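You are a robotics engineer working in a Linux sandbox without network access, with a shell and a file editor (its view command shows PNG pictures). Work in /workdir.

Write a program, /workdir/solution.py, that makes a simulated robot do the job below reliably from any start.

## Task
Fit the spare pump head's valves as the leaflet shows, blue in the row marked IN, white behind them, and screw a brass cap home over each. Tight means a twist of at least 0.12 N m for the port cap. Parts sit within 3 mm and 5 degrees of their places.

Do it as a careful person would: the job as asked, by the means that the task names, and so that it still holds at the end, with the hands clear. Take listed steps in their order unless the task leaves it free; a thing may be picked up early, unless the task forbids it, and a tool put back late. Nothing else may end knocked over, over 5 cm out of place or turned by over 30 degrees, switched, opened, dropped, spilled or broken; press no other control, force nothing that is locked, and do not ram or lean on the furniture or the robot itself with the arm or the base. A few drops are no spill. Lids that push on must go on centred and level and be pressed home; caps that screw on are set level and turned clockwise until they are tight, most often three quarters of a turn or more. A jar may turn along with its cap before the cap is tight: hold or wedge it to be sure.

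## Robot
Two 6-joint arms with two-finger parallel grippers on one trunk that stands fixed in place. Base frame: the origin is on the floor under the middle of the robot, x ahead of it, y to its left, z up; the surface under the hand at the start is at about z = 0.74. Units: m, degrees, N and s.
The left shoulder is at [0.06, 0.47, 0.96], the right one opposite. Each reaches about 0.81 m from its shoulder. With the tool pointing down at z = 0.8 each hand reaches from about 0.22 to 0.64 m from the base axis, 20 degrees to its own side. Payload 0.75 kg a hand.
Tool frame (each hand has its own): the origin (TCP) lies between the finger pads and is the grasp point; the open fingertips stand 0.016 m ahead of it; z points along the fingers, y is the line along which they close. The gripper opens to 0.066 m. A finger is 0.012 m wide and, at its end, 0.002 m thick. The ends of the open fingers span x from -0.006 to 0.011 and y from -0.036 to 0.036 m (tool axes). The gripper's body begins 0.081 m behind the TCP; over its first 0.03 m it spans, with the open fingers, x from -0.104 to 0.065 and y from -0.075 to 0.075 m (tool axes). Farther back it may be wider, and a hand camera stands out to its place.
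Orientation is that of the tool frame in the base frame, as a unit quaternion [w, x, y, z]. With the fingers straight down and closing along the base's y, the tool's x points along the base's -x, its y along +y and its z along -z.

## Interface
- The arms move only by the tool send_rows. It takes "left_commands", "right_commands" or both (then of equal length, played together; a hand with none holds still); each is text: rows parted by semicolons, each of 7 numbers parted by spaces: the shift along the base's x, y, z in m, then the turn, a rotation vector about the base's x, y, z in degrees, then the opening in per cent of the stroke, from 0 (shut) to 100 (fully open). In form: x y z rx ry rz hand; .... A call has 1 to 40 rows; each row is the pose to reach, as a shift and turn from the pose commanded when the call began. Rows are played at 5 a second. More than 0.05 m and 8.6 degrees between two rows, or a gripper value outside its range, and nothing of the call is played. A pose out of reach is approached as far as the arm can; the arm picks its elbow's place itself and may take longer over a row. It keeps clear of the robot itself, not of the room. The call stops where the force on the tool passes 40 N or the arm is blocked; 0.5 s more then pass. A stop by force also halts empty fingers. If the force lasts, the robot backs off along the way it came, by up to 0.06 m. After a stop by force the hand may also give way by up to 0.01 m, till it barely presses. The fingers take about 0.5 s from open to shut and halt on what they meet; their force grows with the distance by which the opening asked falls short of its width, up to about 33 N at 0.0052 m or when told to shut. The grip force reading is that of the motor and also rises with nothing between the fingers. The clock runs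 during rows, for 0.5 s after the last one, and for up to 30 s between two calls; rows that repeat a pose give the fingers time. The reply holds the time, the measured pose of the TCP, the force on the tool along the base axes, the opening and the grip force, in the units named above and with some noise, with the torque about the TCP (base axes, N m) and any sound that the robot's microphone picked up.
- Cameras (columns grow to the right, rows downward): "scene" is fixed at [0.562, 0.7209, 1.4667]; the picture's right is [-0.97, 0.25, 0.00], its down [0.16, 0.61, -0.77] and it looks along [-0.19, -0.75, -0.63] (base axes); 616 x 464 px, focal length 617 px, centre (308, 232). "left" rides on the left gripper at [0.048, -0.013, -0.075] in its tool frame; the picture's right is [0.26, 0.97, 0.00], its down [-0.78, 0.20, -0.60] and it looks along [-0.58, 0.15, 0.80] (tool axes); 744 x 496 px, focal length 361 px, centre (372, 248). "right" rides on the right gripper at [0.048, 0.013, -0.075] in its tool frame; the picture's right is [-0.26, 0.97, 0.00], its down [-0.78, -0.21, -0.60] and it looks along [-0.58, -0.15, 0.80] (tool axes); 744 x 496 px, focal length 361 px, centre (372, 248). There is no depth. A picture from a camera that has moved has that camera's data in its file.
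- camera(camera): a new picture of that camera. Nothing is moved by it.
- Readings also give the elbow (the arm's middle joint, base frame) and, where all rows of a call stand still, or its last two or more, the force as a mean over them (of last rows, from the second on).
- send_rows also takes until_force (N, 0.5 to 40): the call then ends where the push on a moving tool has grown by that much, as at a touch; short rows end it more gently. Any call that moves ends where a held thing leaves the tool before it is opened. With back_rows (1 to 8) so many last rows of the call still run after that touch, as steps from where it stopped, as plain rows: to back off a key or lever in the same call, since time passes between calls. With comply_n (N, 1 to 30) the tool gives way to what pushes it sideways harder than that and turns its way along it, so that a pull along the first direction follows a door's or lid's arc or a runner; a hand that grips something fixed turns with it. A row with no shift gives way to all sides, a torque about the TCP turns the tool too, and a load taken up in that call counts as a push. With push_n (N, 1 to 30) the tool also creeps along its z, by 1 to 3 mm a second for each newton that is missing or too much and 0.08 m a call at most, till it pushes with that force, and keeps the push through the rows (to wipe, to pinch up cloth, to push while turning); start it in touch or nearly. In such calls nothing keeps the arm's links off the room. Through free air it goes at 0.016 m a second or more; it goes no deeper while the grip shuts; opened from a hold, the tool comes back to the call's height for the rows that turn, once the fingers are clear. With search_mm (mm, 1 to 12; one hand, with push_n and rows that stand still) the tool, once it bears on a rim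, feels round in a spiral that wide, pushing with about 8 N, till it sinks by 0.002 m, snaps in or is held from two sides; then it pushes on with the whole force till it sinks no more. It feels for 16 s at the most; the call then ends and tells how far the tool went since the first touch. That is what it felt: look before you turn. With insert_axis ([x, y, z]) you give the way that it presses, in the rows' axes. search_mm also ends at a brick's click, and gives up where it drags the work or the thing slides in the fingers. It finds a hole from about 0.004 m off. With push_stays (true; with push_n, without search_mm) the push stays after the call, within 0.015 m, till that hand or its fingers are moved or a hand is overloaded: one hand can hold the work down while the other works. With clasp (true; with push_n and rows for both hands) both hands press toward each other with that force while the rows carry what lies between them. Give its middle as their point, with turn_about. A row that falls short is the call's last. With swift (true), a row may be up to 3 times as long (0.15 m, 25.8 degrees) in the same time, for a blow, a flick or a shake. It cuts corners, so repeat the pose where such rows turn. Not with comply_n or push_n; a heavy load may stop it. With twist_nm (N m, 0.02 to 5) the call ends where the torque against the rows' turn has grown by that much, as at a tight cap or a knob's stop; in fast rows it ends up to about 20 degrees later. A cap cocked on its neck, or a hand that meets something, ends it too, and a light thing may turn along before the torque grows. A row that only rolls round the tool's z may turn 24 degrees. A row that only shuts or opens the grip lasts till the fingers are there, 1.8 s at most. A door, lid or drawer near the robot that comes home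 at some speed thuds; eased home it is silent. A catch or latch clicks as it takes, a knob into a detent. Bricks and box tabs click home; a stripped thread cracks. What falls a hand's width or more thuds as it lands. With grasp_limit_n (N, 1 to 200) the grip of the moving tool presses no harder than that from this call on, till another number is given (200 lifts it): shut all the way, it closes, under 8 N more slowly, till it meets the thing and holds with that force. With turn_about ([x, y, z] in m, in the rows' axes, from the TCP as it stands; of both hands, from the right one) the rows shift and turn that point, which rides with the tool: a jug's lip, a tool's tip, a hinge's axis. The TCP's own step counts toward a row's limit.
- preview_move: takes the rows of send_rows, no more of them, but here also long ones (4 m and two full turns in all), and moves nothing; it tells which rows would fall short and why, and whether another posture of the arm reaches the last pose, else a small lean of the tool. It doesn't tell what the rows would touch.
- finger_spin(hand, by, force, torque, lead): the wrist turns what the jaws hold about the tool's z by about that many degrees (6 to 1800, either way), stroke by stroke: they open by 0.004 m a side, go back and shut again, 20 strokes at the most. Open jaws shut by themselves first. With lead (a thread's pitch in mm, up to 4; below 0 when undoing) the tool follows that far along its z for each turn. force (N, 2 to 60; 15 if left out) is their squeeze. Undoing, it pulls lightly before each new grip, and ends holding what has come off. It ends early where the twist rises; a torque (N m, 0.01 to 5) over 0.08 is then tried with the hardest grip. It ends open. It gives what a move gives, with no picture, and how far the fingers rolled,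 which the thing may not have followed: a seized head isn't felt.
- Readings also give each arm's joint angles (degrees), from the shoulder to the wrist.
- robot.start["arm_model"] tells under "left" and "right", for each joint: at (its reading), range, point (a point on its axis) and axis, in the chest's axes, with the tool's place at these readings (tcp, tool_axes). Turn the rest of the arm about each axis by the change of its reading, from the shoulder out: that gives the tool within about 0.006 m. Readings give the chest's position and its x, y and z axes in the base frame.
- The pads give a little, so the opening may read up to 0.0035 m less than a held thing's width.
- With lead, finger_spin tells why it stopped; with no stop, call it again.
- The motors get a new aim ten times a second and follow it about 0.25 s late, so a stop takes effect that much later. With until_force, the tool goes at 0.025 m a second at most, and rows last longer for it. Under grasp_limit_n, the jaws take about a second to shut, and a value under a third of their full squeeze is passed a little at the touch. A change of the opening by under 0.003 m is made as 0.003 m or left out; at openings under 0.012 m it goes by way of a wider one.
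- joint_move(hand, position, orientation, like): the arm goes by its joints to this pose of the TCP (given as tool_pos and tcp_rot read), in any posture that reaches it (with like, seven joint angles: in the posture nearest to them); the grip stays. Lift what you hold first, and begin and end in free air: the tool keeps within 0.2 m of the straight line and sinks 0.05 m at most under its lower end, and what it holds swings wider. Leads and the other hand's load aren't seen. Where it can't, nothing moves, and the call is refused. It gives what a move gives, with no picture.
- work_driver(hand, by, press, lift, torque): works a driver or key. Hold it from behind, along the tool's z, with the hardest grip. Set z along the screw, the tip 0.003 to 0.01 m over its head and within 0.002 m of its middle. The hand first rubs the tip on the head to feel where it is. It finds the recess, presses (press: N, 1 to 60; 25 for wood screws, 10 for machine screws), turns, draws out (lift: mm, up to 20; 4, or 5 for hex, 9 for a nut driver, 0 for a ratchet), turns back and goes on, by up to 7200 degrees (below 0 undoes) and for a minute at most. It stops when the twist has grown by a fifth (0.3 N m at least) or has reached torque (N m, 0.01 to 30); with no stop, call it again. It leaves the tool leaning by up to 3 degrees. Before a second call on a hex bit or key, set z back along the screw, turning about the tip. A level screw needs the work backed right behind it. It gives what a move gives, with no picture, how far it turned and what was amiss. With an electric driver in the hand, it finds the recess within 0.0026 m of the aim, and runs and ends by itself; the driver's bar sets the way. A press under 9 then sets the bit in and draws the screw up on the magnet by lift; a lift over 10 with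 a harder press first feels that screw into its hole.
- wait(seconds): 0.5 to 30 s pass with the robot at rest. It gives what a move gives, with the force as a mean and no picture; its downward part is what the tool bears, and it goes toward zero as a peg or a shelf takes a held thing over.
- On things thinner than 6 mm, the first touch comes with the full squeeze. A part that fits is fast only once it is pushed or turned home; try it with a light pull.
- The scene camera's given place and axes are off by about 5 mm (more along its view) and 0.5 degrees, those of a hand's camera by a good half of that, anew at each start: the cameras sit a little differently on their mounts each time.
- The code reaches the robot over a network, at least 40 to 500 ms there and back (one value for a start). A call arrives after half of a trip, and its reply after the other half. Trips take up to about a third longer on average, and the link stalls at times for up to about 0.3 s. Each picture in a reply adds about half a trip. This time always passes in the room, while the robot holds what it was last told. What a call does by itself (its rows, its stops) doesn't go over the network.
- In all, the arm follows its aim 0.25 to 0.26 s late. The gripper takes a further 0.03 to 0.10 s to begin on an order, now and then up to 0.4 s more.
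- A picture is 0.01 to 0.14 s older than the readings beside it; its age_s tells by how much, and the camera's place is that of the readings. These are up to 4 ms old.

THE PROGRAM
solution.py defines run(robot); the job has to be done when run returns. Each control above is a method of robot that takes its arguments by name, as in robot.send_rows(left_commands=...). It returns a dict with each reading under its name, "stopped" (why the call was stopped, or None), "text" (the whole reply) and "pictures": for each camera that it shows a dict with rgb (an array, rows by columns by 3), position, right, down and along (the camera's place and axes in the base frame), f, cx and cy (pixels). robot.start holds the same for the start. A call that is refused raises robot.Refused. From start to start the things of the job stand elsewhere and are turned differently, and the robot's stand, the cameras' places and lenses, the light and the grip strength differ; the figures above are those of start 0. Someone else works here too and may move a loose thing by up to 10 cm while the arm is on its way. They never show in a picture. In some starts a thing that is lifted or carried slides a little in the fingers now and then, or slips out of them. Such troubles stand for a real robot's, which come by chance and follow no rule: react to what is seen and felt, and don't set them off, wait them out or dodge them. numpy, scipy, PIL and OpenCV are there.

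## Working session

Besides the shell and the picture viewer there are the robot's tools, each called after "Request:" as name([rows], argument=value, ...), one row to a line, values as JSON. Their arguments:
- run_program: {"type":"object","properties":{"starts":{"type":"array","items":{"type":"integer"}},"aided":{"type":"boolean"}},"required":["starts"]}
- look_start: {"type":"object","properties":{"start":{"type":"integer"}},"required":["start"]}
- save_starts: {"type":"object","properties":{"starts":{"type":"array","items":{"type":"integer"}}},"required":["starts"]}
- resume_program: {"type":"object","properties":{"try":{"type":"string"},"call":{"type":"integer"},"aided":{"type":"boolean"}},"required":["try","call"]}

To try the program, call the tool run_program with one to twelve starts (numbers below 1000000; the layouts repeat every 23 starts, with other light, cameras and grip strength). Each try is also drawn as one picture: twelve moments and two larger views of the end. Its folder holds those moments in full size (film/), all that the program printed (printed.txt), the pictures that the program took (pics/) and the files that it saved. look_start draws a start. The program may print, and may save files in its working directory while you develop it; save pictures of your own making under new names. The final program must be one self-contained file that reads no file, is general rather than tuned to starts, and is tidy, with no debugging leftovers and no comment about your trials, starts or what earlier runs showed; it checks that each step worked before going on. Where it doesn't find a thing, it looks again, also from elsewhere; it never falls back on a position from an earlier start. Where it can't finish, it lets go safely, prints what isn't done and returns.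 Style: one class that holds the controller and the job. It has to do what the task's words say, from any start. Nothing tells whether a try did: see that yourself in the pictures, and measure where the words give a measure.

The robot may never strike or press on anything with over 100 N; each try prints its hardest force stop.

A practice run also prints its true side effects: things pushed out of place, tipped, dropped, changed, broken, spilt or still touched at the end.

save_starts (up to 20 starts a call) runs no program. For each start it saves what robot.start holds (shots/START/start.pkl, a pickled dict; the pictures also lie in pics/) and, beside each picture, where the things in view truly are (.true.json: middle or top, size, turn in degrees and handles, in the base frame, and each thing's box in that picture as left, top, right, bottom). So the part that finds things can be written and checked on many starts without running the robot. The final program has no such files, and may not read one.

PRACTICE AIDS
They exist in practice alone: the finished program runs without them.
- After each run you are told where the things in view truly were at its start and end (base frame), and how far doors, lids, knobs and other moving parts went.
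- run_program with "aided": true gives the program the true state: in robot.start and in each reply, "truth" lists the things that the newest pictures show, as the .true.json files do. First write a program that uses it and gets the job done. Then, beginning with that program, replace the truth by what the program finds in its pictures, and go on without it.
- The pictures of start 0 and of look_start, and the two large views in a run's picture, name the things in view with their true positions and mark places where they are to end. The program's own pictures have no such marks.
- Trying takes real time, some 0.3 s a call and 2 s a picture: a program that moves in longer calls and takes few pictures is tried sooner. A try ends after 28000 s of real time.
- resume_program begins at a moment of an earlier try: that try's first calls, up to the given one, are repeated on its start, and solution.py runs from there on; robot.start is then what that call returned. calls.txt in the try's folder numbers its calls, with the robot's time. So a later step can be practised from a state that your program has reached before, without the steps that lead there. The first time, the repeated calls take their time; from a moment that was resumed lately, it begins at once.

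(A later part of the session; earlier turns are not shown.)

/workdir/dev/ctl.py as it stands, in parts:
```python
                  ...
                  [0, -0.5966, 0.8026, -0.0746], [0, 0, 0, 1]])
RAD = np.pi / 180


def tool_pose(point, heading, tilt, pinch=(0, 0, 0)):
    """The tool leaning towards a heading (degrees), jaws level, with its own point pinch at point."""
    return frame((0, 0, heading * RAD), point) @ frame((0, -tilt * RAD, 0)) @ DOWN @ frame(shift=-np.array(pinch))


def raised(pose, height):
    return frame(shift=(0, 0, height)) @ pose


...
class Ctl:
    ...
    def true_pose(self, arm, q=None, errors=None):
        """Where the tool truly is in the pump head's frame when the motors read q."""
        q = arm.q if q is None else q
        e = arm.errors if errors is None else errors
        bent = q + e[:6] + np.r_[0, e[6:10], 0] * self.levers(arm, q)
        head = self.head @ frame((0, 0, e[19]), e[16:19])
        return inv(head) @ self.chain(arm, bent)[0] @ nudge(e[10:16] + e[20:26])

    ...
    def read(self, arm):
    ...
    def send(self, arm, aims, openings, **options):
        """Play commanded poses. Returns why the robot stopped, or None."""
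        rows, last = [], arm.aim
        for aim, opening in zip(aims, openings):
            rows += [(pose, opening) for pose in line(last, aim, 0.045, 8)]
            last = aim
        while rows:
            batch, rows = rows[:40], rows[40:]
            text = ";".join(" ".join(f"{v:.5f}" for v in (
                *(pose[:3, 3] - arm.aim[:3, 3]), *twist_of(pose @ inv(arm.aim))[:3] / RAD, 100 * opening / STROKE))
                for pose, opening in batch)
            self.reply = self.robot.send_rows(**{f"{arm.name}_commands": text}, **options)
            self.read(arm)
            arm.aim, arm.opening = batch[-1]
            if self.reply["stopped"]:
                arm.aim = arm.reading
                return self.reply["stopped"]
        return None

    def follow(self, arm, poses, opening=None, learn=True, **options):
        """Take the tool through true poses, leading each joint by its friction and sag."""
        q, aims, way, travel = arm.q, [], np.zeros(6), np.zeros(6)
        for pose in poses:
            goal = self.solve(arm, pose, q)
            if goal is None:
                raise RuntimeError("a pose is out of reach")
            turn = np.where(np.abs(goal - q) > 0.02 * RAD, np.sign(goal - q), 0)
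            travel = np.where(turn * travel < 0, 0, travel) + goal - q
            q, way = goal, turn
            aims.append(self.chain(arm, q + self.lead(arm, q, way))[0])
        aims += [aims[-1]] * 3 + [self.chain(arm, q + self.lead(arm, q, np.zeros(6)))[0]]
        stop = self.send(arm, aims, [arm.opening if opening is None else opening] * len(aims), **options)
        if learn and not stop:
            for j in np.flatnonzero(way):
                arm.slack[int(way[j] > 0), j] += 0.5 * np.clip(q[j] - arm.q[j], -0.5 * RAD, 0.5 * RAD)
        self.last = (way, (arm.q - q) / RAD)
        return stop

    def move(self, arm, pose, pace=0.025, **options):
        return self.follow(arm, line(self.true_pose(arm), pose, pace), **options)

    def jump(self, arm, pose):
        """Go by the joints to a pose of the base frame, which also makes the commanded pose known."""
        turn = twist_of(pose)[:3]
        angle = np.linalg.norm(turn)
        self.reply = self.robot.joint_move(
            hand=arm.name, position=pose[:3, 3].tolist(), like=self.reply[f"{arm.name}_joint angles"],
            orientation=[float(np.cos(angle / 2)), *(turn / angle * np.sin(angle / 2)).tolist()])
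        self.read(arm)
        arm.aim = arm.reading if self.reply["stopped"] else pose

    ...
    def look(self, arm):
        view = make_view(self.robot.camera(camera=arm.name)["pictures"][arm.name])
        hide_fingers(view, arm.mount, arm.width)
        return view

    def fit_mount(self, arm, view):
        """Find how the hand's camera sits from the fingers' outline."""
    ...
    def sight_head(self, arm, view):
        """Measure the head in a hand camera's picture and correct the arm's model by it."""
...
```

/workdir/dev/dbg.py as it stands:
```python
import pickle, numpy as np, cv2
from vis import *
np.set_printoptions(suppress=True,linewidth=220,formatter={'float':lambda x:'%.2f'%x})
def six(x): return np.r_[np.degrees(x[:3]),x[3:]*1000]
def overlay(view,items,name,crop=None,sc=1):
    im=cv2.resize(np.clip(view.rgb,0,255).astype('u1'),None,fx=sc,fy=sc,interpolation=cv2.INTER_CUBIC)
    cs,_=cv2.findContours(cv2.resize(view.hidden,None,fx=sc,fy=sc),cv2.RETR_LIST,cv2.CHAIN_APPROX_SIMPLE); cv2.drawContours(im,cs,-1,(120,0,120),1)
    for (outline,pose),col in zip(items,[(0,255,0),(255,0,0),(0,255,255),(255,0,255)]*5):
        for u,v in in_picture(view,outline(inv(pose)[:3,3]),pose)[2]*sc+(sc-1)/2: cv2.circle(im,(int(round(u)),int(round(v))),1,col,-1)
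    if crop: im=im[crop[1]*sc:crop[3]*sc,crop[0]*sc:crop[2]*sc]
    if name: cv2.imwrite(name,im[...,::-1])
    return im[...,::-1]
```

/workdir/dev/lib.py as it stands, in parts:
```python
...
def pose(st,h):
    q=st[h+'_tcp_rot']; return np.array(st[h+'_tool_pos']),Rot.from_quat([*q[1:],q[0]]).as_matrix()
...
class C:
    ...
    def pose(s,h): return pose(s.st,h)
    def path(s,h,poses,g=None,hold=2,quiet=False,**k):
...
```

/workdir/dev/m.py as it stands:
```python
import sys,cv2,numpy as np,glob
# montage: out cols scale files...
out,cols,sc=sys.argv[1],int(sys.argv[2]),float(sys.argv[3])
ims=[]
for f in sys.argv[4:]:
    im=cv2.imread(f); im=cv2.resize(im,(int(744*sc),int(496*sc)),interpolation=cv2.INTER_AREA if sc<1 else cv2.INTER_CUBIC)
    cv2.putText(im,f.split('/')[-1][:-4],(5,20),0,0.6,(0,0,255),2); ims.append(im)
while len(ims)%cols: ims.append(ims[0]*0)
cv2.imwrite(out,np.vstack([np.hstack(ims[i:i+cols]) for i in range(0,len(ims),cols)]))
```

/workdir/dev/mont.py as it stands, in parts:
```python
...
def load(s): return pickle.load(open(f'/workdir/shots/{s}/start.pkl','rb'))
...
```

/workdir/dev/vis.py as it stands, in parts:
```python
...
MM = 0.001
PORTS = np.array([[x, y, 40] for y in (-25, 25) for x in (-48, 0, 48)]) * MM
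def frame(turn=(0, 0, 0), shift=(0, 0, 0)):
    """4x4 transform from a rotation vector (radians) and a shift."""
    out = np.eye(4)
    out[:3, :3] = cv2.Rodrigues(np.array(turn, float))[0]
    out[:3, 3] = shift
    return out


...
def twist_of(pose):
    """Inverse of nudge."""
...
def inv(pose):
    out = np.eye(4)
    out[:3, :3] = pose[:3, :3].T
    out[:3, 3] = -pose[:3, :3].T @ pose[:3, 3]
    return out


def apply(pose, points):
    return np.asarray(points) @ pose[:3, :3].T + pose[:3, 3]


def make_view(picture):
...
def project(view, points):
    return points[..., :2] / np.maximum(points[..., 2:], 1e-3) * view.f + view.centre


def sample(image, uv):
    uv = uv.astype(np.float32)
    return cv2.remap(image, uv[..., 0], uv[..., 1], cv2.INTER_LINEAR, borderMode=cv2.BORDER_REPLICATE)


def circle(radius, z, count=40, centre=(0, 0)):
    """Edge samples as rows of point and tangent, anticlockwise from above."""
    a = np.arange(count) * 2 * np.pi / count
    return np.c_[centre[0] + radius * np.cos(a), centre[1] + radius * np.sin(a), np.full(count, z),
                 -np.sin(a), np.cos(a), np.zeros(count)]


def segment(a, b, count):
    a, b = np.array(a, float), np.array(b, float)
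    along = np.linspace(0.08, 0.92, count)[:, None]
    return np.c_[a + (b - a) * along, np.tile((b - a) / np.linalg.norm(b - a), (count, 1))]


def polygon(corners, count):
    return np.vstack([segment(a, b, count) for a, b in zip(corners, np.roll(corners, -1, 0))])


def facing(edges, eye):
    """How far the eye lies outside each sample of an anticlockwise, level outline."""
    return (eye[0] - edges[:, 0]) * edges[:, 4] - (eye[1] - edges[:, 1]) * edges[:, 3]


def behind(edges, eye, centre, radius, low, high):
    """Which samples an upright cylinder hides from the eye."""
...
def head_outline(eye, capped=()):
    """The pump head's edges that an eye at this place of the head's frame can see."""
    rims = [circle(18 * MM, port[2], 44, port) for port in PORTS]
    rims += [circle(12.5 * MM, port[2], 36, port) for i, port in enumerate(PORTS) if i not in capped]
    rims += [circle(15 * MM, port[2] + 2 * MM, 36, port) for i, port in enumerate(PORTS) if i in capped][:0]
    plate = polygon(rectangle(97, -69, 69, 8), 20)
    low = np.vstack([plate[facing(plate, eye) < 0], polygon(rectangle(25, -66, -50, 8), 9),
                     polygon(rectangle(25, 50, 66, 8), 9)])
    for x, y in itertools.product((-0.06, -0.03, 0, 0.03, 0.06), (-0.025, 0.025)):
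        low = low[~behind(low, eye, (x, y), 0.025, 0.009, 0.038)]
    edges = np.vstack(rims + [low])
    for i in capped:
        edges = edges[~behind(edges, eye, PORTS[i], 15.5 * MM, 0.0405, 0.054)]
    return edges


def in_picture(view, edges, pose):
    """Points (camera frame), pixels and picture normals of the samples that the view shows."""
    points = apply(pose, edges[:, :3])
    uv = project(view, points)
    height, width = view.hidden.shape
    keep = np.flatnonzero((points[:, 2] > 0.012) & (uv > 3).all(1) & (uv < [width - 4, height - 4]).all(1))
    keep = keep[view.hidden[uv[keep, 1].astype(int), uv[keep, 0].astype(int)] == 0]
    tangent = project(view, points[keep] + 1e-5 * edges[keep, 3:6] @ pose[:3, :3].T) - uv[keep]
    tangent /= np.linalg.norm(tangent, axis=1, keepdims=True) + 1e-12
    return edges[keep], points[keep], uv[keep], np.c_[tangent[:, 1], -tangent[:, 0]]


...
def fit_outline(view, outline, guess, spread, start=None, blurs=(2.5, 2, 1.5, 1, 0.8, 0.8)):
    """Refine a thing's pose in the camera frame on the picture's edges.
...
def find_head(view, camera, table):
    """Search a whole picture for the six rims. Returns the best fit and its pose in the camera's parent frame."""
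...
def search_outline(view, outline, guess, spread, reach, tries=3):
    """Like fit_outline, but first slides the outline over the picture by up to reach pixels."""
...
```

```bash
cd /workdir
python3 - <<'E'
import re
p='/workdir/dev/vis.py'; s=open(p).read()
s=s.replace("""    rims += [circle(15 * MM, port[2] + 2 * MM, 36, port) for i, port in enumerate(PORTS) if i in capped][:0]\n""","")
s=s.replace('''def in_picture(''','''def cap_outline(eye):
    """A cap's visible edges in its own frame: origin under the stub, x through a corner of the hexagon."""
    angle, flat = np.arange(12) * np.pi / 6, np.arange(12) % 2
    radius = np.where(flat, 11, 12.7) * MM
    crown = np.c_[radius * np.cos(angle), radius * np.sin(angle), np.where(flat, 22, 21) * MM]
    front = (crown[1::2, :2] * (eye[:2] - crown[1::2, :2])).sum(1) > 0
    corners = [segment([*crown[2 * i, :2], 10 * MM], crown[2 * i], 7) for i in range(6) if front[i] or front[i - 1]]
    flange = circle(15 * MM, 9 * MM, 64)
    stub = circle(10.6 * MM, 0.3 * MM, 40)
    return np.vstack([polygon(crown, 4), *corners, flange[~behind(flange, eye, (0, 0), 12.5 * MM, 0.010, 0.022)],
                      stub[(facing(stub, eye) > 0) & ~behind(stub, eye, (0, 0), 15.5 * MM, 0.008, 0.010)]])


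def valve_outline(eye):
    """A valve's visible edges in its own frame: origin under the base."""
    ring, foot = circle(9.8 * MM, 9 * MM, 48), circle(9.9 * MM, 2.5 * MM, 40)
    return np.vstack([circle(7.45 * MM, 24.9 * MM, 48), foot[facing(foot, eye) > 0.01],
                      ring[~behind(ring, eye, (0, 0), 7.6 * MM, 0.009, 0.026)]])


def in_picture(''')
open(p,'w').write(s)
p='/workdir/dev/ctl.py'; s=open(p).read()
s=s.replace("""            if self.reply["stopped"]:
                arm.aim = arm.reading
                return self.reply["stopped"]
""","""            if self.reply["stopped"]:
                arm.aim = arm.reading
                return self.reply["stopped"]
            if "out of reach" in self.reply["text"]:
                print("SHORT", [l for l in self.reply["text"].split("\\n") if "reach" in l])
                raise RuntimeError("short")
""")
s=s.replace("0.5 * np.clip(q[j] - arm.q[j], -0.5 * RAD, 0.5 * RAD)","LEARN[j] * np.clip(q[j] - arm.q[j], -0.5 * RAD, 0.5 * RAD)")
s=s.replace("RAD = np.pi / 180\n","RAD = np.pi / 180\nLEARN = [0.15, 0.3, 0.15, 0.08, 0.1, 0.08]\n")
s=s.replace("""    def jump(self""","""    def settle(self, arm, pose, across=0.0008, upright=0.0015, tries=8):
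        \"\"\"Move to a pose, again and again until the tool rests close enough to it.\"\"\"
        for _ in range(tries):
            self.move(arm, pose)
            miss = self.true_pose(arm)[:3, 3] - pose[:3, 3]
            if np.hypot(*miss[:2]) < across and abs(miss[2]) < upright:
                break
        print('  settle', _ + 1, miss * 1000)

    def grip(self, arm, opening, **options):
        self.send(arm, [arm.aim] * 2, [opening] * 2, **options)

    def jump(self""")
open(p,'w').write(s)
E
cat > dev/exp.py <<'E'
from ctl import *; from dbg import *
TIP=np.array([3,0,15.5])*MM
class Exp(Ctl):
    n=0
    def begin(c):
        robot=c.robot
        for a in c.arms.values(): c.fit_mount(a,make_view(robot.start['pictures'][a.name]))
        for n in ('right','left'):
            a=c.arms[n]; c.jump(a,tool_pose([.28,.33*a.side,1.05],-25*a.side,0))
        v=make_view(robot.camera(camera='scene')['pictures']['scene']); f=find_head(v,v.pose,.74); T=v.pose@f.pose
        yaw=np.arctan2(T[1,0],T[0,0]); yaw+=np.pi*(np.sin(yaw)>0)
        c.head=frame((0,0,yaw),(T[0,3],T[1,3],.74))
        a=c.arms['left']
        for p,h,t in (((0,-80,240),90,15),((0,-40,140),90,25),((0,0,100),60,30)):
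            c.move(a,tool_pose(np.array(p)*MM,h,t)); c.see(a)
    def see(c,a,tag=''):
        v=c.look(a); f=c.sight_head(a,v); print('  sight',tag,'%.2f %d'%(f.share,f.count),six(f.tool) if hasattr(f,'tool') else None); v.headfit=f
        return v
    def heading(c,a,p):
        d=p[:2]-apply(inv(c.head),a.shoulder)[:2]; return np.degrees(np.arctan2(d[1],d[0]))
    def truths(c,name): return [apply(inv(c.head),t['centre'])*[1,1,0] for t in c.robot.start['truth'] if t['name']==name]
    def save(c,v,items,tag):
        c.n+=1; overlay(v,items,'o%02d_%s.png'%(c.n,tag))
        pickle.dump((v.rgb.astype('u1'),v.pose,v.f,v.centre,v.hidden,c.true_pose(c.arms['left']),c.arms['left'].mount,c.arms['left'].width),open('o%02d_%s.pkl'%(c.n,tag),'wb'))
    def fit_part(c,a,v,outline,pose,spread,reach,yaws=(0,),tag=''):
        cam=c.true_pose(a)@a.mount
        f=max((search_outline(v,outline,inv(cam)@pose@frame((0,0,y*RAD)),spread,reach) for y in yaws),key=lambda f:f.score)
        print('  part',tag,'%.2f %d'%(f.share,f.count),six(twist_of(cam@f.pose))); c.save(v,[(outline,f.pose)]+([(head_outline,v.headfit.pose)] if hasattr(v,'headfit') else []),tag)
        return cam@f.pose
    def state(c,a,tag):
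        r=c.reply; print(tag,'t %.0f'%r['t'],'tip',apply(c.true_pose(a),TIP)*1000,'w %.1f'%(a.width*1000),r[a.name+'_finger_force'],r[a.name+'_contact_force'],r[a.name+'_ft_torque'],r['stopped'],[l for l in r['text'].split('\n') if not l.startswith(('left','right','chest','t:'))])
def yaw_of(T): return np.degrees(np.arctan2(T[1,0],T[0,0]))
def flat(T): return frame((0,0,yaw_of(T)*RAD),T[:3,3])
E
cat > solution.py <<'E'
import sys; sys.path.insert(0,'/workdir/dev')
from exp import *
def run(robot):
    c=Exp(robot); c.begin(); a=c.arms['left']; up=np.array([0,0,1.])*MM
    V=c.truths('inlet valve')
    for k,port in ((0,0),(1,1)):
        p=V[k]; hd=c.heading(a,p); tilt=27
        c.move(a,tool_pose(p+75*up,hd,tilt,TIP),opening=.04)
        T=c.fit_part(a,c.look(a),valve_outline,frame(shift=p),[.01,.01,.001,.01,.01,.002],30,tag='high')
        c.settle(a,tool_pose(T[:3,3]+34*up,hd,tilt,TIP),.002,.003)
        T=c.fit_part(a,c.look(a),valve_outline,flat(T),[.01,.01,.001,.003,.003,.002],10,tag='low')
        c.settle(a,tool_pose(T[:3,3]+18*up,hd,tilt,TIP))
        T=c.fit_part(a,c.look(a),valve_outline,flat(T),[.01,.01,.001,.003,.003,.002],10,tag='at')
        c.state(a,'open'); c.grip(a,0); c.state(a,'shut')
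        T=c.fit_part(a,c.look(a),valve_outline,flat(T),[.05,.05,.001,.003,.003,.002],10,tag='shut')
        held=inv(c.true_pose(a))@T
        c.move(a,raised(c.true_pose(a),.06)); c.state(a,'lift')
        P=PORTS[port]; hd2=c.heading(a,P); goal=frame((0,0,(yaw_of(T)+hd2-hd)*RAD),P)
        c.settle(a,raised(goal,.008)@inv(held),.002,.003)
        v=c.see(a); T=c.fit_part(a,v,valve_outline,c.true_pose(a)@held,[.05,.05,.001,.002,.002,.002],10,tag='over'); held=inv(c.true_pose(a))@T
        c.settle(a,raised(goal,.003)@inv(held)); c.save(c.look(a),[],'mouth')
        for d in (5,10,14):
            c.move(a,raised(goal,-d*MM)@inv(held),pace=.003); c.state(a,'in %d'%d); print('   valve',six(twist_of(c.true_pose(a)@held)))
        c.save(c.look(a),[],'in')
        c.grip(a,.024); c.state(a,'open'); c.save(c.look(a),[],'let')
        c.move(a,tool_pose(P+45*up,hd2,20,TIP),opening=.04)
        v=c.see(a); c.save(v,[],'after')
E
```

```text
(no output)
```

Request:
run_program(starts=[0], aided=true)

```text
start 0: the program ran to its end; ended at 97 s after 65 calls; force stops 0; side effects: none; picture: runs/011_start0/film.png
truly, at the start (base frame, m): inlet valve middle [0.575, 0.164, 0.753], turned -171.0 degrees; inlet valve middle [0.614, 0.112, 0.753], turned -98.0 degrees; inlet valve middle [0.661, 0.084, 0.753], turned 91.0 degrees; outlet valve middle [0.428, -0.146, 0.753], turned -130.0 degrees; outlet valve middle [0.375, -0.048, 0.753], turned -83.0 degrees; outlet valve middle [0.413, -0.076, 0.753], turned -173.0 degrees; port cap middle [0.391, 0.195, 0.751], turned -135.0 degrees; port cap middle [0.479, 0.17, 0.751], turned 38.0 degrees; port cap middle [0.375, 0.127, 0.751], turned -136.0 degrees; port cap middle [0.436, 0.114, 0.751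], turned 21.0 degrees; port cap middle [0.376, 0.027, 0.751], turned -169.0 degrees; port cap middle [0.306, 0.043, 0.751], turned -155.0 degrees; nozzle kit box middle [0.612, 0.23, 0.75], turned -42.0 degrees; brown mailer right inner wall middle [0.63, 0.34, 0.741], turned to -0.0 degrees (shut 90.0, open 0.0)
truly, at the end (base frame, m): inlet valve middle [0.518, 0.076, 0.78], turned 177.0 degrees; inlet valve middle [0.486, 0.04, 0.773], turned -104.0 degrees; inlet valve middle [0.661, 0.084, 0.753], turned 91.0 degrees; outlet valve middle [0.428, -0.146, 0.753], turned -130.0 degrees; outlet valve middle [0.375, -0.048, 0.753], turned -83.0 degrees; outlet valve middle [0.413, -0.076, 0.753], turned -173.0 degrees; port cap middle [0.391, 0.195, 0.751], turned -135.0 degrees; port cap middle [0.479, 0.17, 0.751], turned 38.0 degrees; port cap middle [0.375, 0.127, 0.751], turned -136.0 degrees; port cap middle [0.436, 0.114, 0.751], turned 21.0 degrees; port cap middle [0.376, 0.027, 0.751], turned -169.0 degrees; port cap middle [0.306, 0.043, 0.751], turned -155.0 degrees; leaflet middle [0.692, -0.083, 0.873], turned -131.0 degrees; nozzle kit box middle [0.612, 0.23, 0.75], turned -42.0 degrees; tap lever middle [0.465, -0.489, 1.02], turned to -0.0 degrees (shut 0.0, open 90.0); brown mailer right inner wall middle [0.63, 0.34, 0.741], turned to -0.0 degrees (shut 90.0, open 0.0)
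truly, parts that move: brown mailer right inner wall turns from 90 (shut) to 0 (open) degrees: -0 at the start, -0 to -0 on the way, -0 at the end; tap lever turns from 0 (shut) to 90 (open) degrees: -0 at the start, -0 to -0 on the way, -0 at the end; brown mailer right back ear turns from 90 (shut) to 0 (open) degrees: 0 at the start, 0 to 0 on the way, 0 at the end; brown mailer right lid wing turns from 90 (shut) to 0 (open) degrees: 0 at the start, 0 to 0 on the way, 0 at the end
7 [0.26 0.21 0.00 -150.93 -50.40 -0.66]
  settle 4 [0.70 0.10 0.29]
  part at 0.71 98 [0.47 0.28 0.00 -150.81 -50.44 -0.33]
open t 30 tip [-150.16 -50.29 17.62] w 40.1 0.0 [5.0, -3.8, -0.4] [0.13, 0.21, 0.03] None []
shut t 32 tip [-150.15 -50.46 17.62] w 13.5 32.6 [3.9, -1.8, 0.9] [0.08, 0.24, 0.02] None []
  part shut 0.76 65 [1.17 0.36 0.00 -150.10 -50.42 0.15]
lift t 34 tip [-150.37 -52.88 75.76] w 13.3 33.1 [2.4, -0.9, -0.6] [0.11, 0.24, 0.0] None []
  settle 1 [-1.15 0.29 1.36]
  sight  0.56 374 [0.13 -0.01 -0.07 -0.42 0.16 -0.05]
  part over 0.76 64 [-5.26 -3.21 -9.38 -48.91 -24.25 49.05]
  settle 2 [-0.69 0.16 -0.85]
in 5 t 44 tip [-47.54 -26.74 52.86] w 13.3 32.4 [3.8, -4.1, 0.0] [0.14, 0.09, 0.02] None []
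   valve [0.02 -0.08 -9.21 -48.03 -25.26 34.98]
in 10 t 46 tip [-47.57 -25.75 49.43] w 13.3 33.2 [2.6, -3.3, -0.8] [0.05, -0.03, -0.03] None []
   valve [0.28 0.16 -9.49 -48.12 -24.18 31.55]
in 14 t 47 tip [-47.38 -25.01 47.82] w 13.3 32.7 [1.8, -0.6, -0.3] [-0.12, -0.24, -0.02] None []
   valve [0.52 0.04 -9.46 -47.89 -23.37 29.95]
open t 49 tip [-47.90 -26.53 46.45] w 24.3 0.0 [3.5, -2.8, -0.8] [0.07, 0.15, 0.05] None []
  sight  0.61 395 [0.03 -0.04 0.01 0.12 0.03 0.16]
  part high 0.79 98 [0.06 0.18 -0.00 -141.90 15.81 -0.83]
  settle 2 [1.43 0.96 -1.87]
  part low 0.72 97 [0.36 0.21 0.00 -141.62 15.65 -0.48]
  settle 8 [1.20 0.65 -1.74]
  part at 0.69 97 [0.49 0.30 0.00 -141.86 15.59 -0.22]
open t 73 tip [-140.36 16.23 15.75] w 40.3 0.1 [-8.9, 4.8, -0.7] [-0.07, -0.18, 0.0] None []
shut t 74 tip [-140.76 16.42 16.15] w 13.5 32.8 [4.7, -2.9, 0.0] [0.09, 0.23, 0.03] None []
  part shut 0.68 64 [-3.47 -2.27 -0.01 -140.55 15.79 0.06]
lift t 77 tip [-142.31 17.45 76.19] w 13.5 32.7 [12.5, -7.9, -0.1] [0.15, 0.26, 0.0] None []
  settle 1 [1.66 -0.55 2.12]
  sight  0.57 350 [-0.07 0.05 0.03 0.02 0.23 0.03]
  part over 0.76 66 [-1.30 -0.47 -11.64 1.38 -25.45 49.52]
  settle 3 [-0.49 0.55 -0.21]
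in 5 t 88 tip [-0.09 -25.09 54.00] w 13.5 32.9 [-5.0, 5.1, -0.2] [-0.1, -0.15, -0.03] None []
   valve [0.05 0.09 -11.41 -0.65 -24.18 37.24]
in 10 t 90 tip [0.97 -24.42 48.27] w 13.5 33.0 [4.4, -3.1, -1.4] [0.02, 0.09, 0.01] None []
   valve [0.23 0.00 -11.69 0.44 -23.47 31.51]
in 14 t 92 tip [0.47 -25.53 44.62] w 13.5 33.0 [1.0, -1.6, -0.4] [0.18, 0.06, 0.0] None []
   valve [0.39 0.01 -11.87 -0.05 -24.53 27.86]
open t 94 tip [0.70 -25.45 44.73] w 23.6 0.0 [-2.1, 1.2, -0.6] [-0.12, -0.17, -0.01] None []
  sight  0.66 408 [-0.06 -0.00 -0.00 0.13 0.05 -0.01]
```

```bash
cd /workdir; cat runs/011_start0/printed.txt | head -90; python3 dev/m.py view/a.png 3 0.7 runs/011_start0/o0*.png
```

```text
  sight  0.68 536 [1.28 -0.44 -4.89 -1.82 5.15 0.51]
  sight  0.67 461 [-0.07 -0.18 -0.07 0.52 1.07 -0.78]
  sight  0.61 346 [0.03 -0.01 -0.02 0.28 0.62 -0.31]
  part high 0.78 98 [0.08 0.13 0.00 -150.99 -50.47 -0.70]
  settle 1 [-0.90 0.11 -1.87]
  part low 0.77 97 [0.26 0.21 0.00 -150.93 -50.40 -0.66]
  settle 4 [0.70 0.10 0.29]
  part at 0.71 98 [0.47 0.28 0.00 -150.81 -50.44 -0.33]
open t 30 tip [-150.16 -50.29 17.62] w 40.1 0.0 [5.0, -3.8, -0.4] [0.13, 0.21, 0.03] None []
shut t 32 tip [-150.15 -50.46 17.62] w 13.5 32.6 [3.9, -1.8, 0.9] [0.08, 0.24, 0.02] None []
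  part shut 0.76 65 [1.17 0.36 0.00 -150.10 -50.42 0.15]
lift t 34 tip [-150.37 -52.88 75.76] w 13.3 33.1 [2.4, -0.9, -0.6] [0.11, 0.24, 0.0] None []
  settle 1 [-1.15 0.29 1.36]
  sight  0.56 374 [0.13 -0.01 -0.07 -0.42 0.16 -0.05]
  part over 0.76 64 [-5.26 -3.21 -9.38 -48.91 -24.25 49.05]
  settle 2 [-0.69 0.16 -0.85]
in 5 t 44 tip [-47.54 -26.74 52.86] w 13.3 32.4 [3.8, -4.1, 0.0] [0.14, 0.09, 0.02] None []
   valve [0.02 -0.08 -9.21 -48.03 -25.26 34.98]
in 10 t 46 tip [-47.57 -25.75 49.43] w 13.3 33.2 [2.6, -3.3, -0.8] [0.05, -0.03, -0.03] None []
   valve [0.28 0.16 -9.49 -48.12 -24.18 31.55]
in 14 t 47 tip [-47.38 -25.01 47.82] w 13.3 32.7 [1.8, -0.6, -0.3] [-0.12, -0.24, -0.02] None []
   valve [0.52 0.04 -9.46 -47.89 -23.37 29.95]
open t 49 tip [-47.90 -26.53 46.45] w 24.3 0.0 [3.5, -2.8, -0.8] [0.07, 0.15, 0.05] None []
  sight  0.61 395 [0.03 -0.04 0.01 0.12 0.03 0.16]
  part high 0.79 98 [0.06 0.18 -0.00 -141.90 15.81 -0.83]
  settle 2 [1.43 0.96 -1.87]
  part low 0.72 97 [0.36 0.21 0.00 -141.62 15.65 -0.48]
  settle 8 [1.20 0.65 -1.74]
  part at 0.69 97 [0.49 0.30 0.00 -141.86 15.59 -0.22]
open t 73 tip [-140.36 16.23 15.75] w 40.3 0.1 [-8.9, 4.8, -0.7] [-0.07, -0.18, 0.0] None []
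shut t 74 tip [-140.76 16.42 16.15] w 13.5 32.8 [4.7, -2.9, 0.0] [0.09, 0.23, 0.03] None []
  part shut 0.68 64 [-3.47 -2.27 -0.01 -140.55 15.79 0.06]
lift t 77 tip [-142.31 17.45 76.19] w 13.5 32.7 [12.5, -7.9, -0.1] [0.15, 0.26, 0.0] None []
  settle 1 [1.66 -0.55 2.12]
  sight  0.57 350 [-0.07 0.05 0.03 0.02 0.23 0.03]
  part over 0.76 66 [-1.30 -0.47 -11.64 1.38 -25.45 49.52]
  settle 3 [-0.49 0.55 -0.21]
in 5 t 88 tip [-0.09 -25.09 54.00] w 13.5 32.9 [-5.0, 5.1, -0.2] [-0.1, -0.15, -0.03] None []
   valve [0.05 0.09 -11.41 -0.65 -24.18 37.24]
in 10 t 90 tip [0.97 -24.42 48.27] w 13.5 33.0 [4.4, -3.1, -1.4] [0.02, 0.09, 0.01] None []
   valve [0.23 0.00 -11.69 0.44 -23.47 31.51]
in 14 t 92 tip [0.47 -25.53 44.62] w 13.5 33.0 [1.0, -1.6, -0.4] [0.18, 0.06, 0.0] None []
   valve [0.39 0.01 -11.87 -0.05 -24.53 27.86]
open t 94 tip [0.70 -25.45 44.73] w 23.6 0.0 [-2.1, 1.2, -0.6] [-0.12, -0.17, -0.01] None []
  sight  0.66 408 [-0.06 -0.00 -0.00 0.13 0.05 -0.01]
```

View /workdir/view/a.png

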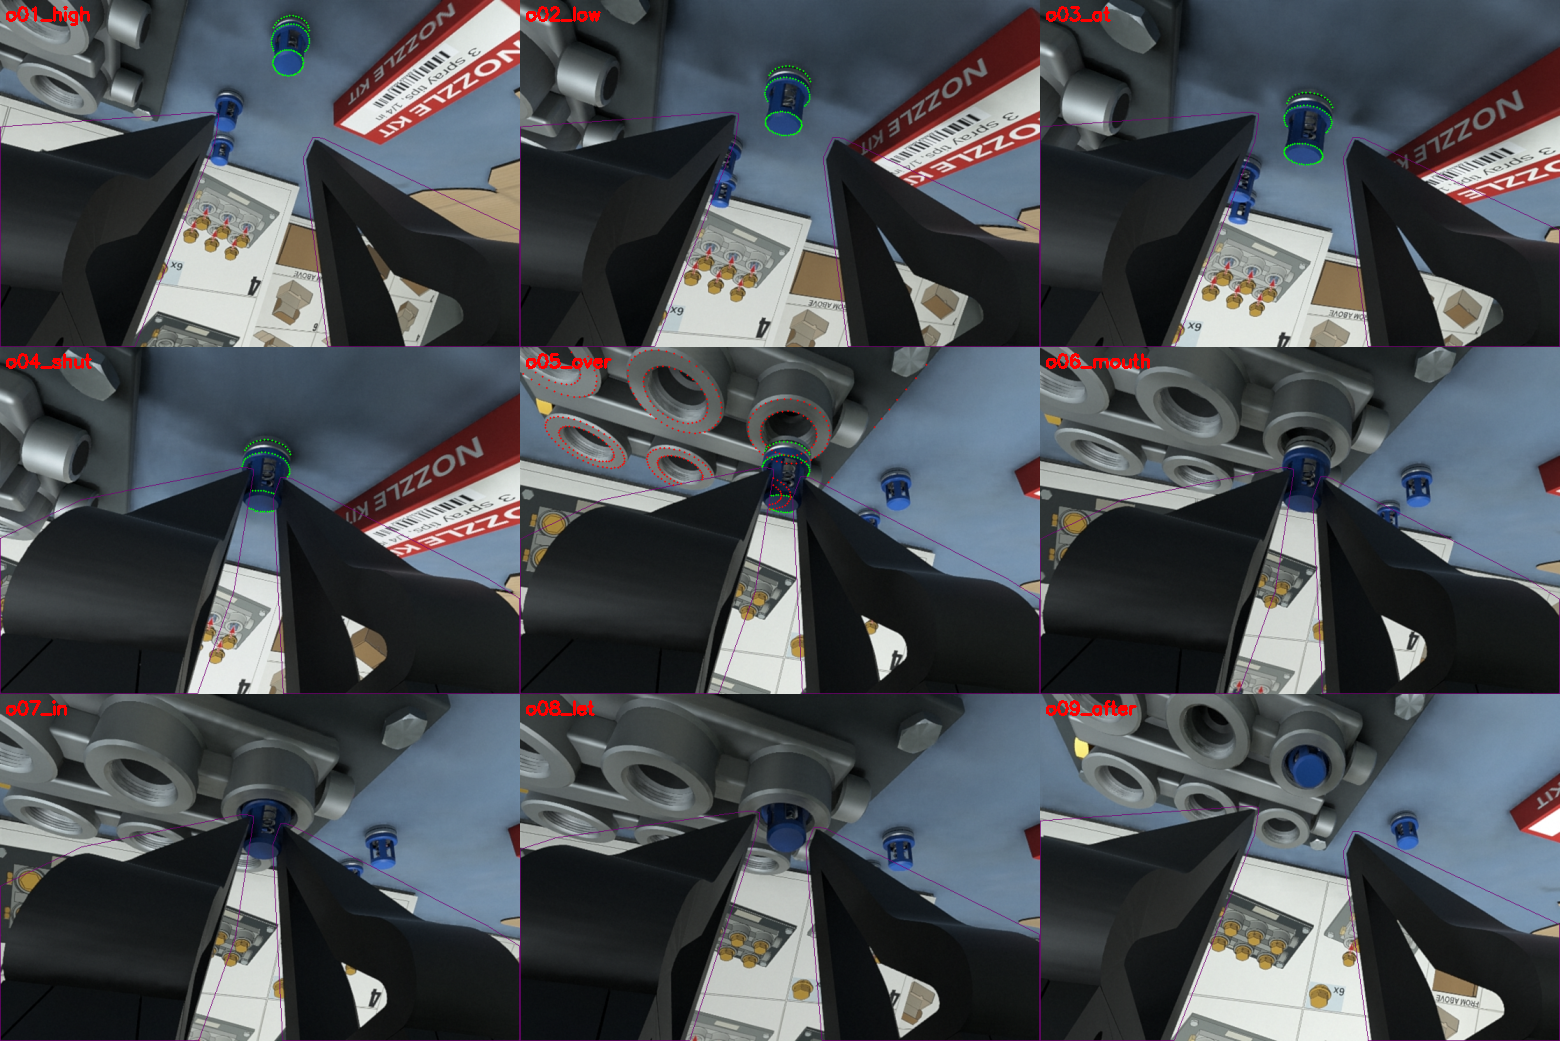

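```bash
cd /workdir && ls runs/011_start0/*.png | tr '\n' ' '; cat > dev/z.py <<'E'
import sys,cv2,numpy as np
# zoom: cols scale x y w h files...
cols,sc,x,y,w,h=int(sys.argv[1]),float(sys.argv[2]),*map(int,sys.argv[3:7])
ims=[]
for f in sys.argv[7:]:
    im=cv2.resize(cv2.imread(f)[y:y+h,x:x+w],None,fx=sc,fy=sc,interpolation=cv2.INTER_CUBIC)
    cv2.putText(im,f.split('/')[-1][:-4],(5,20),0,0.6,(0,0,255),2); ims.append(im)
while len(ims)%cols: ims.append(ims[0]*0)
cv2.imwrite('/workdir/view/a.png',np.vstack([np.hstack(ims[i:i+cols]) for i in range(0,len(ims),cols)]))
E
cd runs/011_start0; python3 ../../dev/z.py 4 2.4 300 50 160 210 o04*png o05*png o07*png o08*png o13*png o14*png o17*png o18*png
```

```text
runs/011_start0/film.png runs/011_start0/o01_high.png runs/011_start0/o02_low.png runs/011_start0/o03_at.png runs/011_start0/o04_shut.png runs/011_start0/o05_over.png runs/011_start0/o06_mouth.png runs/011_start0/o07_in.png runs/011_start0/o08_let.png runs/011_start0/o09_after.png runs/011_start0/o10_high.png runs/011_start0/o11_low.png runs/011_start0/o12_at.png runs/011_start0/o13_shut.png runs/011_start0/o14_over.png runs/011_start0/o15_mouth.png runs/011_start0/o16_in.png runs/011_start0/o17_let.png runs/011_start0/o18_after.png 
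```

View /workdir/view/a.png

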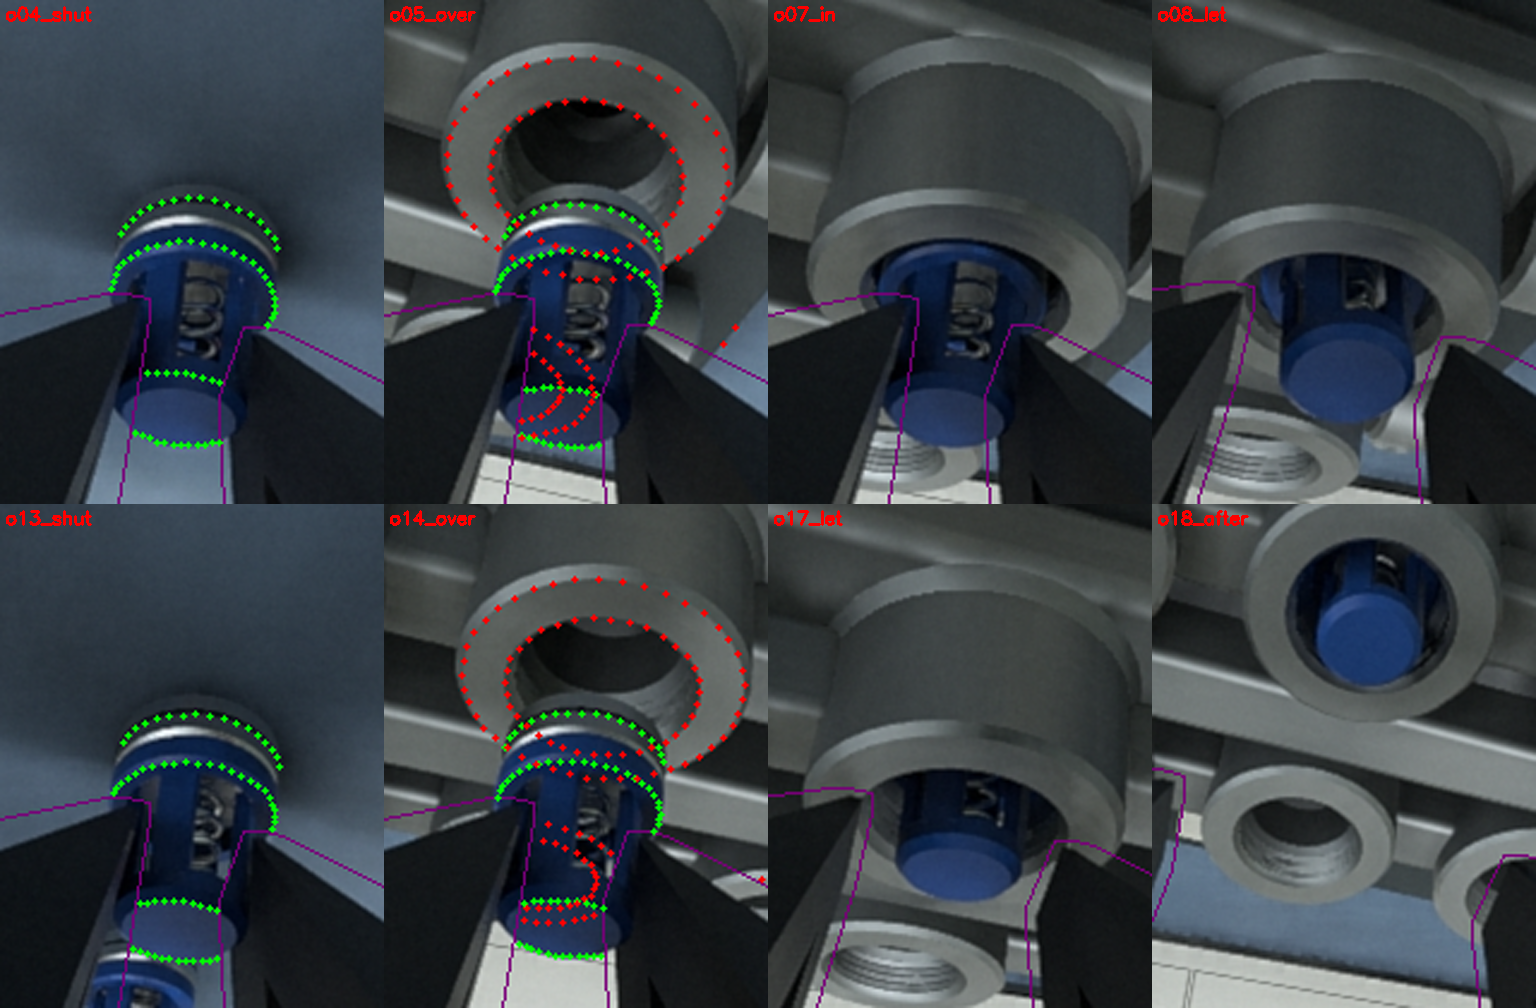

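```bash
cd /workdir && cat >> dev/dbg.py <<'E'
def loadv(f):
    rgb,pose,fl,centre,hidden,tool,mount,width=pickle.load(open(f,'rb'))
    v=make_view(dict(rgb=rgb,right=pose[:3,0],down=pose[:3,1],along=pose[:3,2],position=pose[:3,3],f=fl,cx=centre[0]+.5,cy=centre[1]+.5)); v.hidden=hidden; v.tool=tool; v.mount=mount; v.cam=tool@mount; v.width=width
    return v
E
cat > dev/c4.py <<'E'
import sys,glob; sys.path.insert(0,'/workdir/dev')
from dbg import *; from ctl import *
out,head,arm=pickle.load(open('/workdir/runs/008_start0/out.pkl','rb'))
def prep(v,cam,p,outline,yaw=0):
    f=fit_outline(v,outline,inv(cam)@frame((0,0,yaw*RAD),np.array(p)*MM),[.001,.001,.05*(yaw!=0)+1e-3,.002,.002,.0004]); return v,f.pose
sets={}
sets['blue']=[prep(out[11+j]['view'],out[11+j]['cam'],[-151.24,-50.33,-2.7],valve_outline) for j in (1,2,3)]
for n,p in (('01',[-151,-50.4,-.6]),('02',[-151,-50.4,-.6]),('03',[-151,-50.4,-.6]),('11',[-141.7,15.6,-.6]),('12',[-141.7,15.6,-.6])):
    v=loadv(glob.glob('runs/011_start0/o%s*.pkl'%n)[0]); sets['blue'].append(prep(v,v.cam,p,valve_outline))
sets['white']=[prep(out[16+j]['view'],out[16+j]['cam'],[140.57,-40.3,-1.6],valve_outline) for j in (1,2,3)]
sets['cap']=[prep(out[6+j]['view'],out[6+j]['cam'],[-16.24,-112.46,-2.7],cap_outline,-83.3) for j in (1,2,3)]
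R=np.arange(4,16.01,.2); Z=np.arange(28,-2,-.2); ims=[]
for name,vs in sets.items():
  for part in (0,1):
    acc=np.zeros((len(Z),len(R)))
    for v,T in vs:
        eye=inv(T)[:3,3]; a0=np.arctan2(eye[1],eye[0]); a=a0+(np.radians(np.linspace(-85,85,60)) if part==0 else np.radians(np.linspace(85,275,60)))
        r,z,aa=np.broadcast_arrays(R[None,:,None]*MM,Z[:,None,None]*MM,a[None,None])
        pt=lambda d:project(v,apply(T,np.stack([r*np.cos(aa+d),r*np.sin(aa+d),z],-1))).reshape(len(Z),-1,2)
        uv=pt(0); t=pt(1e-3)-uv; t/=np.linalg.norm(t,axis=-1,keepdims=True); n=t[...,::-1]*[1,-1]
        s=np.sqrt(((sample(v.log,uv+.5*n)-sample(v.log,uv-.5*n))**2).mean(-1)); acc+=(s**2/(s**2+.06**2)).reshape(len(Z),len(R),-1).mean(-1)/len(vs)
    pk=np.argwhere((acc==ndimage.maximum_filter(acc,5))&(acc>.36)); print(name,part,[(round(float(R[j]),1),round(float(Z[i]),1),round(float(acc[i,j]),2)) for i,j in pk])
    ims.append(cv2.resize(np.clip(acc*350,0,255).astype('u1'),None,fx=4,fy=4,interpolation=cv2.INTER_NEAREST))
cv2.imwrite('view/a.png',cv2.applyColorMap(np.hstack(ims),cv2.COLORMAP_JET))
E
python3 dev/c4.py
```

```text
blue 0 [(6.2, 26.0, 0.42), (7.4, 24.6, 0.8), (7.6, 22.6, 0.54), (4.6, 18.8, 0.43), (7.4, 18.8, 0.45), (4.0, 17.8, 0.45), (7.4, 17.8, 0.47), (4.0, 16.6, 0.47), (7.4, 16.2, 0.4), (4.2, 15.0, 0.49), (7.4, 14.4, 0.37), (4.0, 13.4, 0.52), (7.6, 10.0, 0.61), (4.0, 9.6, 0.45), (10.0, 9.4, 0.78), (9.8, 6.6, 0.89), (4.0, 6.4, 0.42), (5.6, 6.2, 0.45), (6.4, 5.6, 0.47), (5.4, 5.4, 0.45), (5.6, 4.8, 0.45), (9.0, 4.2, 0.76), (4.0, 4.0, 0.5), (9.4, 2.8, 0.8), (8.4, 1.0, 0.73), (7.4, 0.2, 0.72), (4.0, -0.4, 0.56), (4.8, -1.2, 0.59)]
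blue 1 [(7.2, 25.2, 0.68), (7.4, 12.4, 0.37), (4.0, 11.4, 0.42), (7.6, 11.4, 0.37), (4.8, 10.2, 0.39), (4.0, 9.8, 0.42), (9.8, 9.8, 0.53), (4.2, 9.2, 0.41), (8.0, 9.0, 0.41), (4.0, 7.8, 0.42), (7.8, 7.8, 0.38), (6.8, 7.2, 0.38), (4.0, 7.0, 0.44), (6.6, 6.2, 0.37), (10.2, 5.8, 0.38), (10.2, 5.0, 0.38)]
white 0 [(7.4, 24.6, 0.81), (7.0, 21.8, 0.49), (6.6, 20.2, 0.46), (6.2, 19.0, 0.46), (7.8, 19.0, 0.4), (5.0, 17.4, 0.45), (7.6, 17.4, 0.39), (6.4, 17.0, 0.38), (9.8, 16.2, 0.38), (4.6, 15.8, 0.43), (6.2, 15.6, 0.37), (7.6, 15.2, 0.39), (7.4, 14.6, 0.39), (4.0, 14.0, 0.38), (6.6, 13.8, 0.38), (4.6, 13.4, 0.39), (6.4, 13.0, 0.37), (10.4, 11.6, 0.62), (7.2, 9.6, 0.76), (10.0, 9.4, 0.87), (10.2, 6.8, 0.73), (6.2, 6.4, 0.62), (10.0, 5.4, 0.9), (4.0, 5.2, 0.37), (8.0, 3.8, 0.61), (9.4, 3.0, 0.86), (4.4, 2.0, 0.47), (4.0, 0.8, 0.49), (6.6, 0.6, 0.64), (6.4, -0.4, 0.63), (9.0, -0.6, 0.42)]
white 1 [(7.4, 25.2, 0.82), (9.2, 11.2, 0.39), (10.2, 9.4, 0.49), (6.4, 8.8, 0.39), (6.6, 7.4, 0.39), (10.4, 4.6, 0.38), (6.4, -1.8, 0.37)]
cap 0 [(10.6, 22.2, 0.53), (11.2, 21.6, 0.6), (9.0, 19.4, 0.49), (4.0, 15.6, 0.43), (12.4, 15.4, 0.43), (11.2, 14.2, 0.4), (11.0, 9.4, 0.4), (15.0, 9.0, 0.87), (6.0, 8.6, 0.36), (5.0, 7.6, 0.37), (14.6, 7.2, 0.79), (4.2, 6.8, 0.36), (14.0, 5.4, 0.71), (8.6, 3.0, 0.4), (12.4, 2.8, 0.73), (11.6, 1.6, 0.72), (13.6, 0.8, 0.38), (4.2, 0.4, 0.38), (12.6, 0.2, 0.37), (7.2, -0.4, 0.49), (4.0, -0.6, 0.42), (5.8, -0.8, 0.46), (5.6, -1.8, 0.47), (7.4, -1.8, 0.39)]
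cap 1 [(4.6, 27.0, 0.45), (8.4, 25.8, 0.57), (11.2, 22.0, 0.82), (15.2, 8.4, 0.4)]
```

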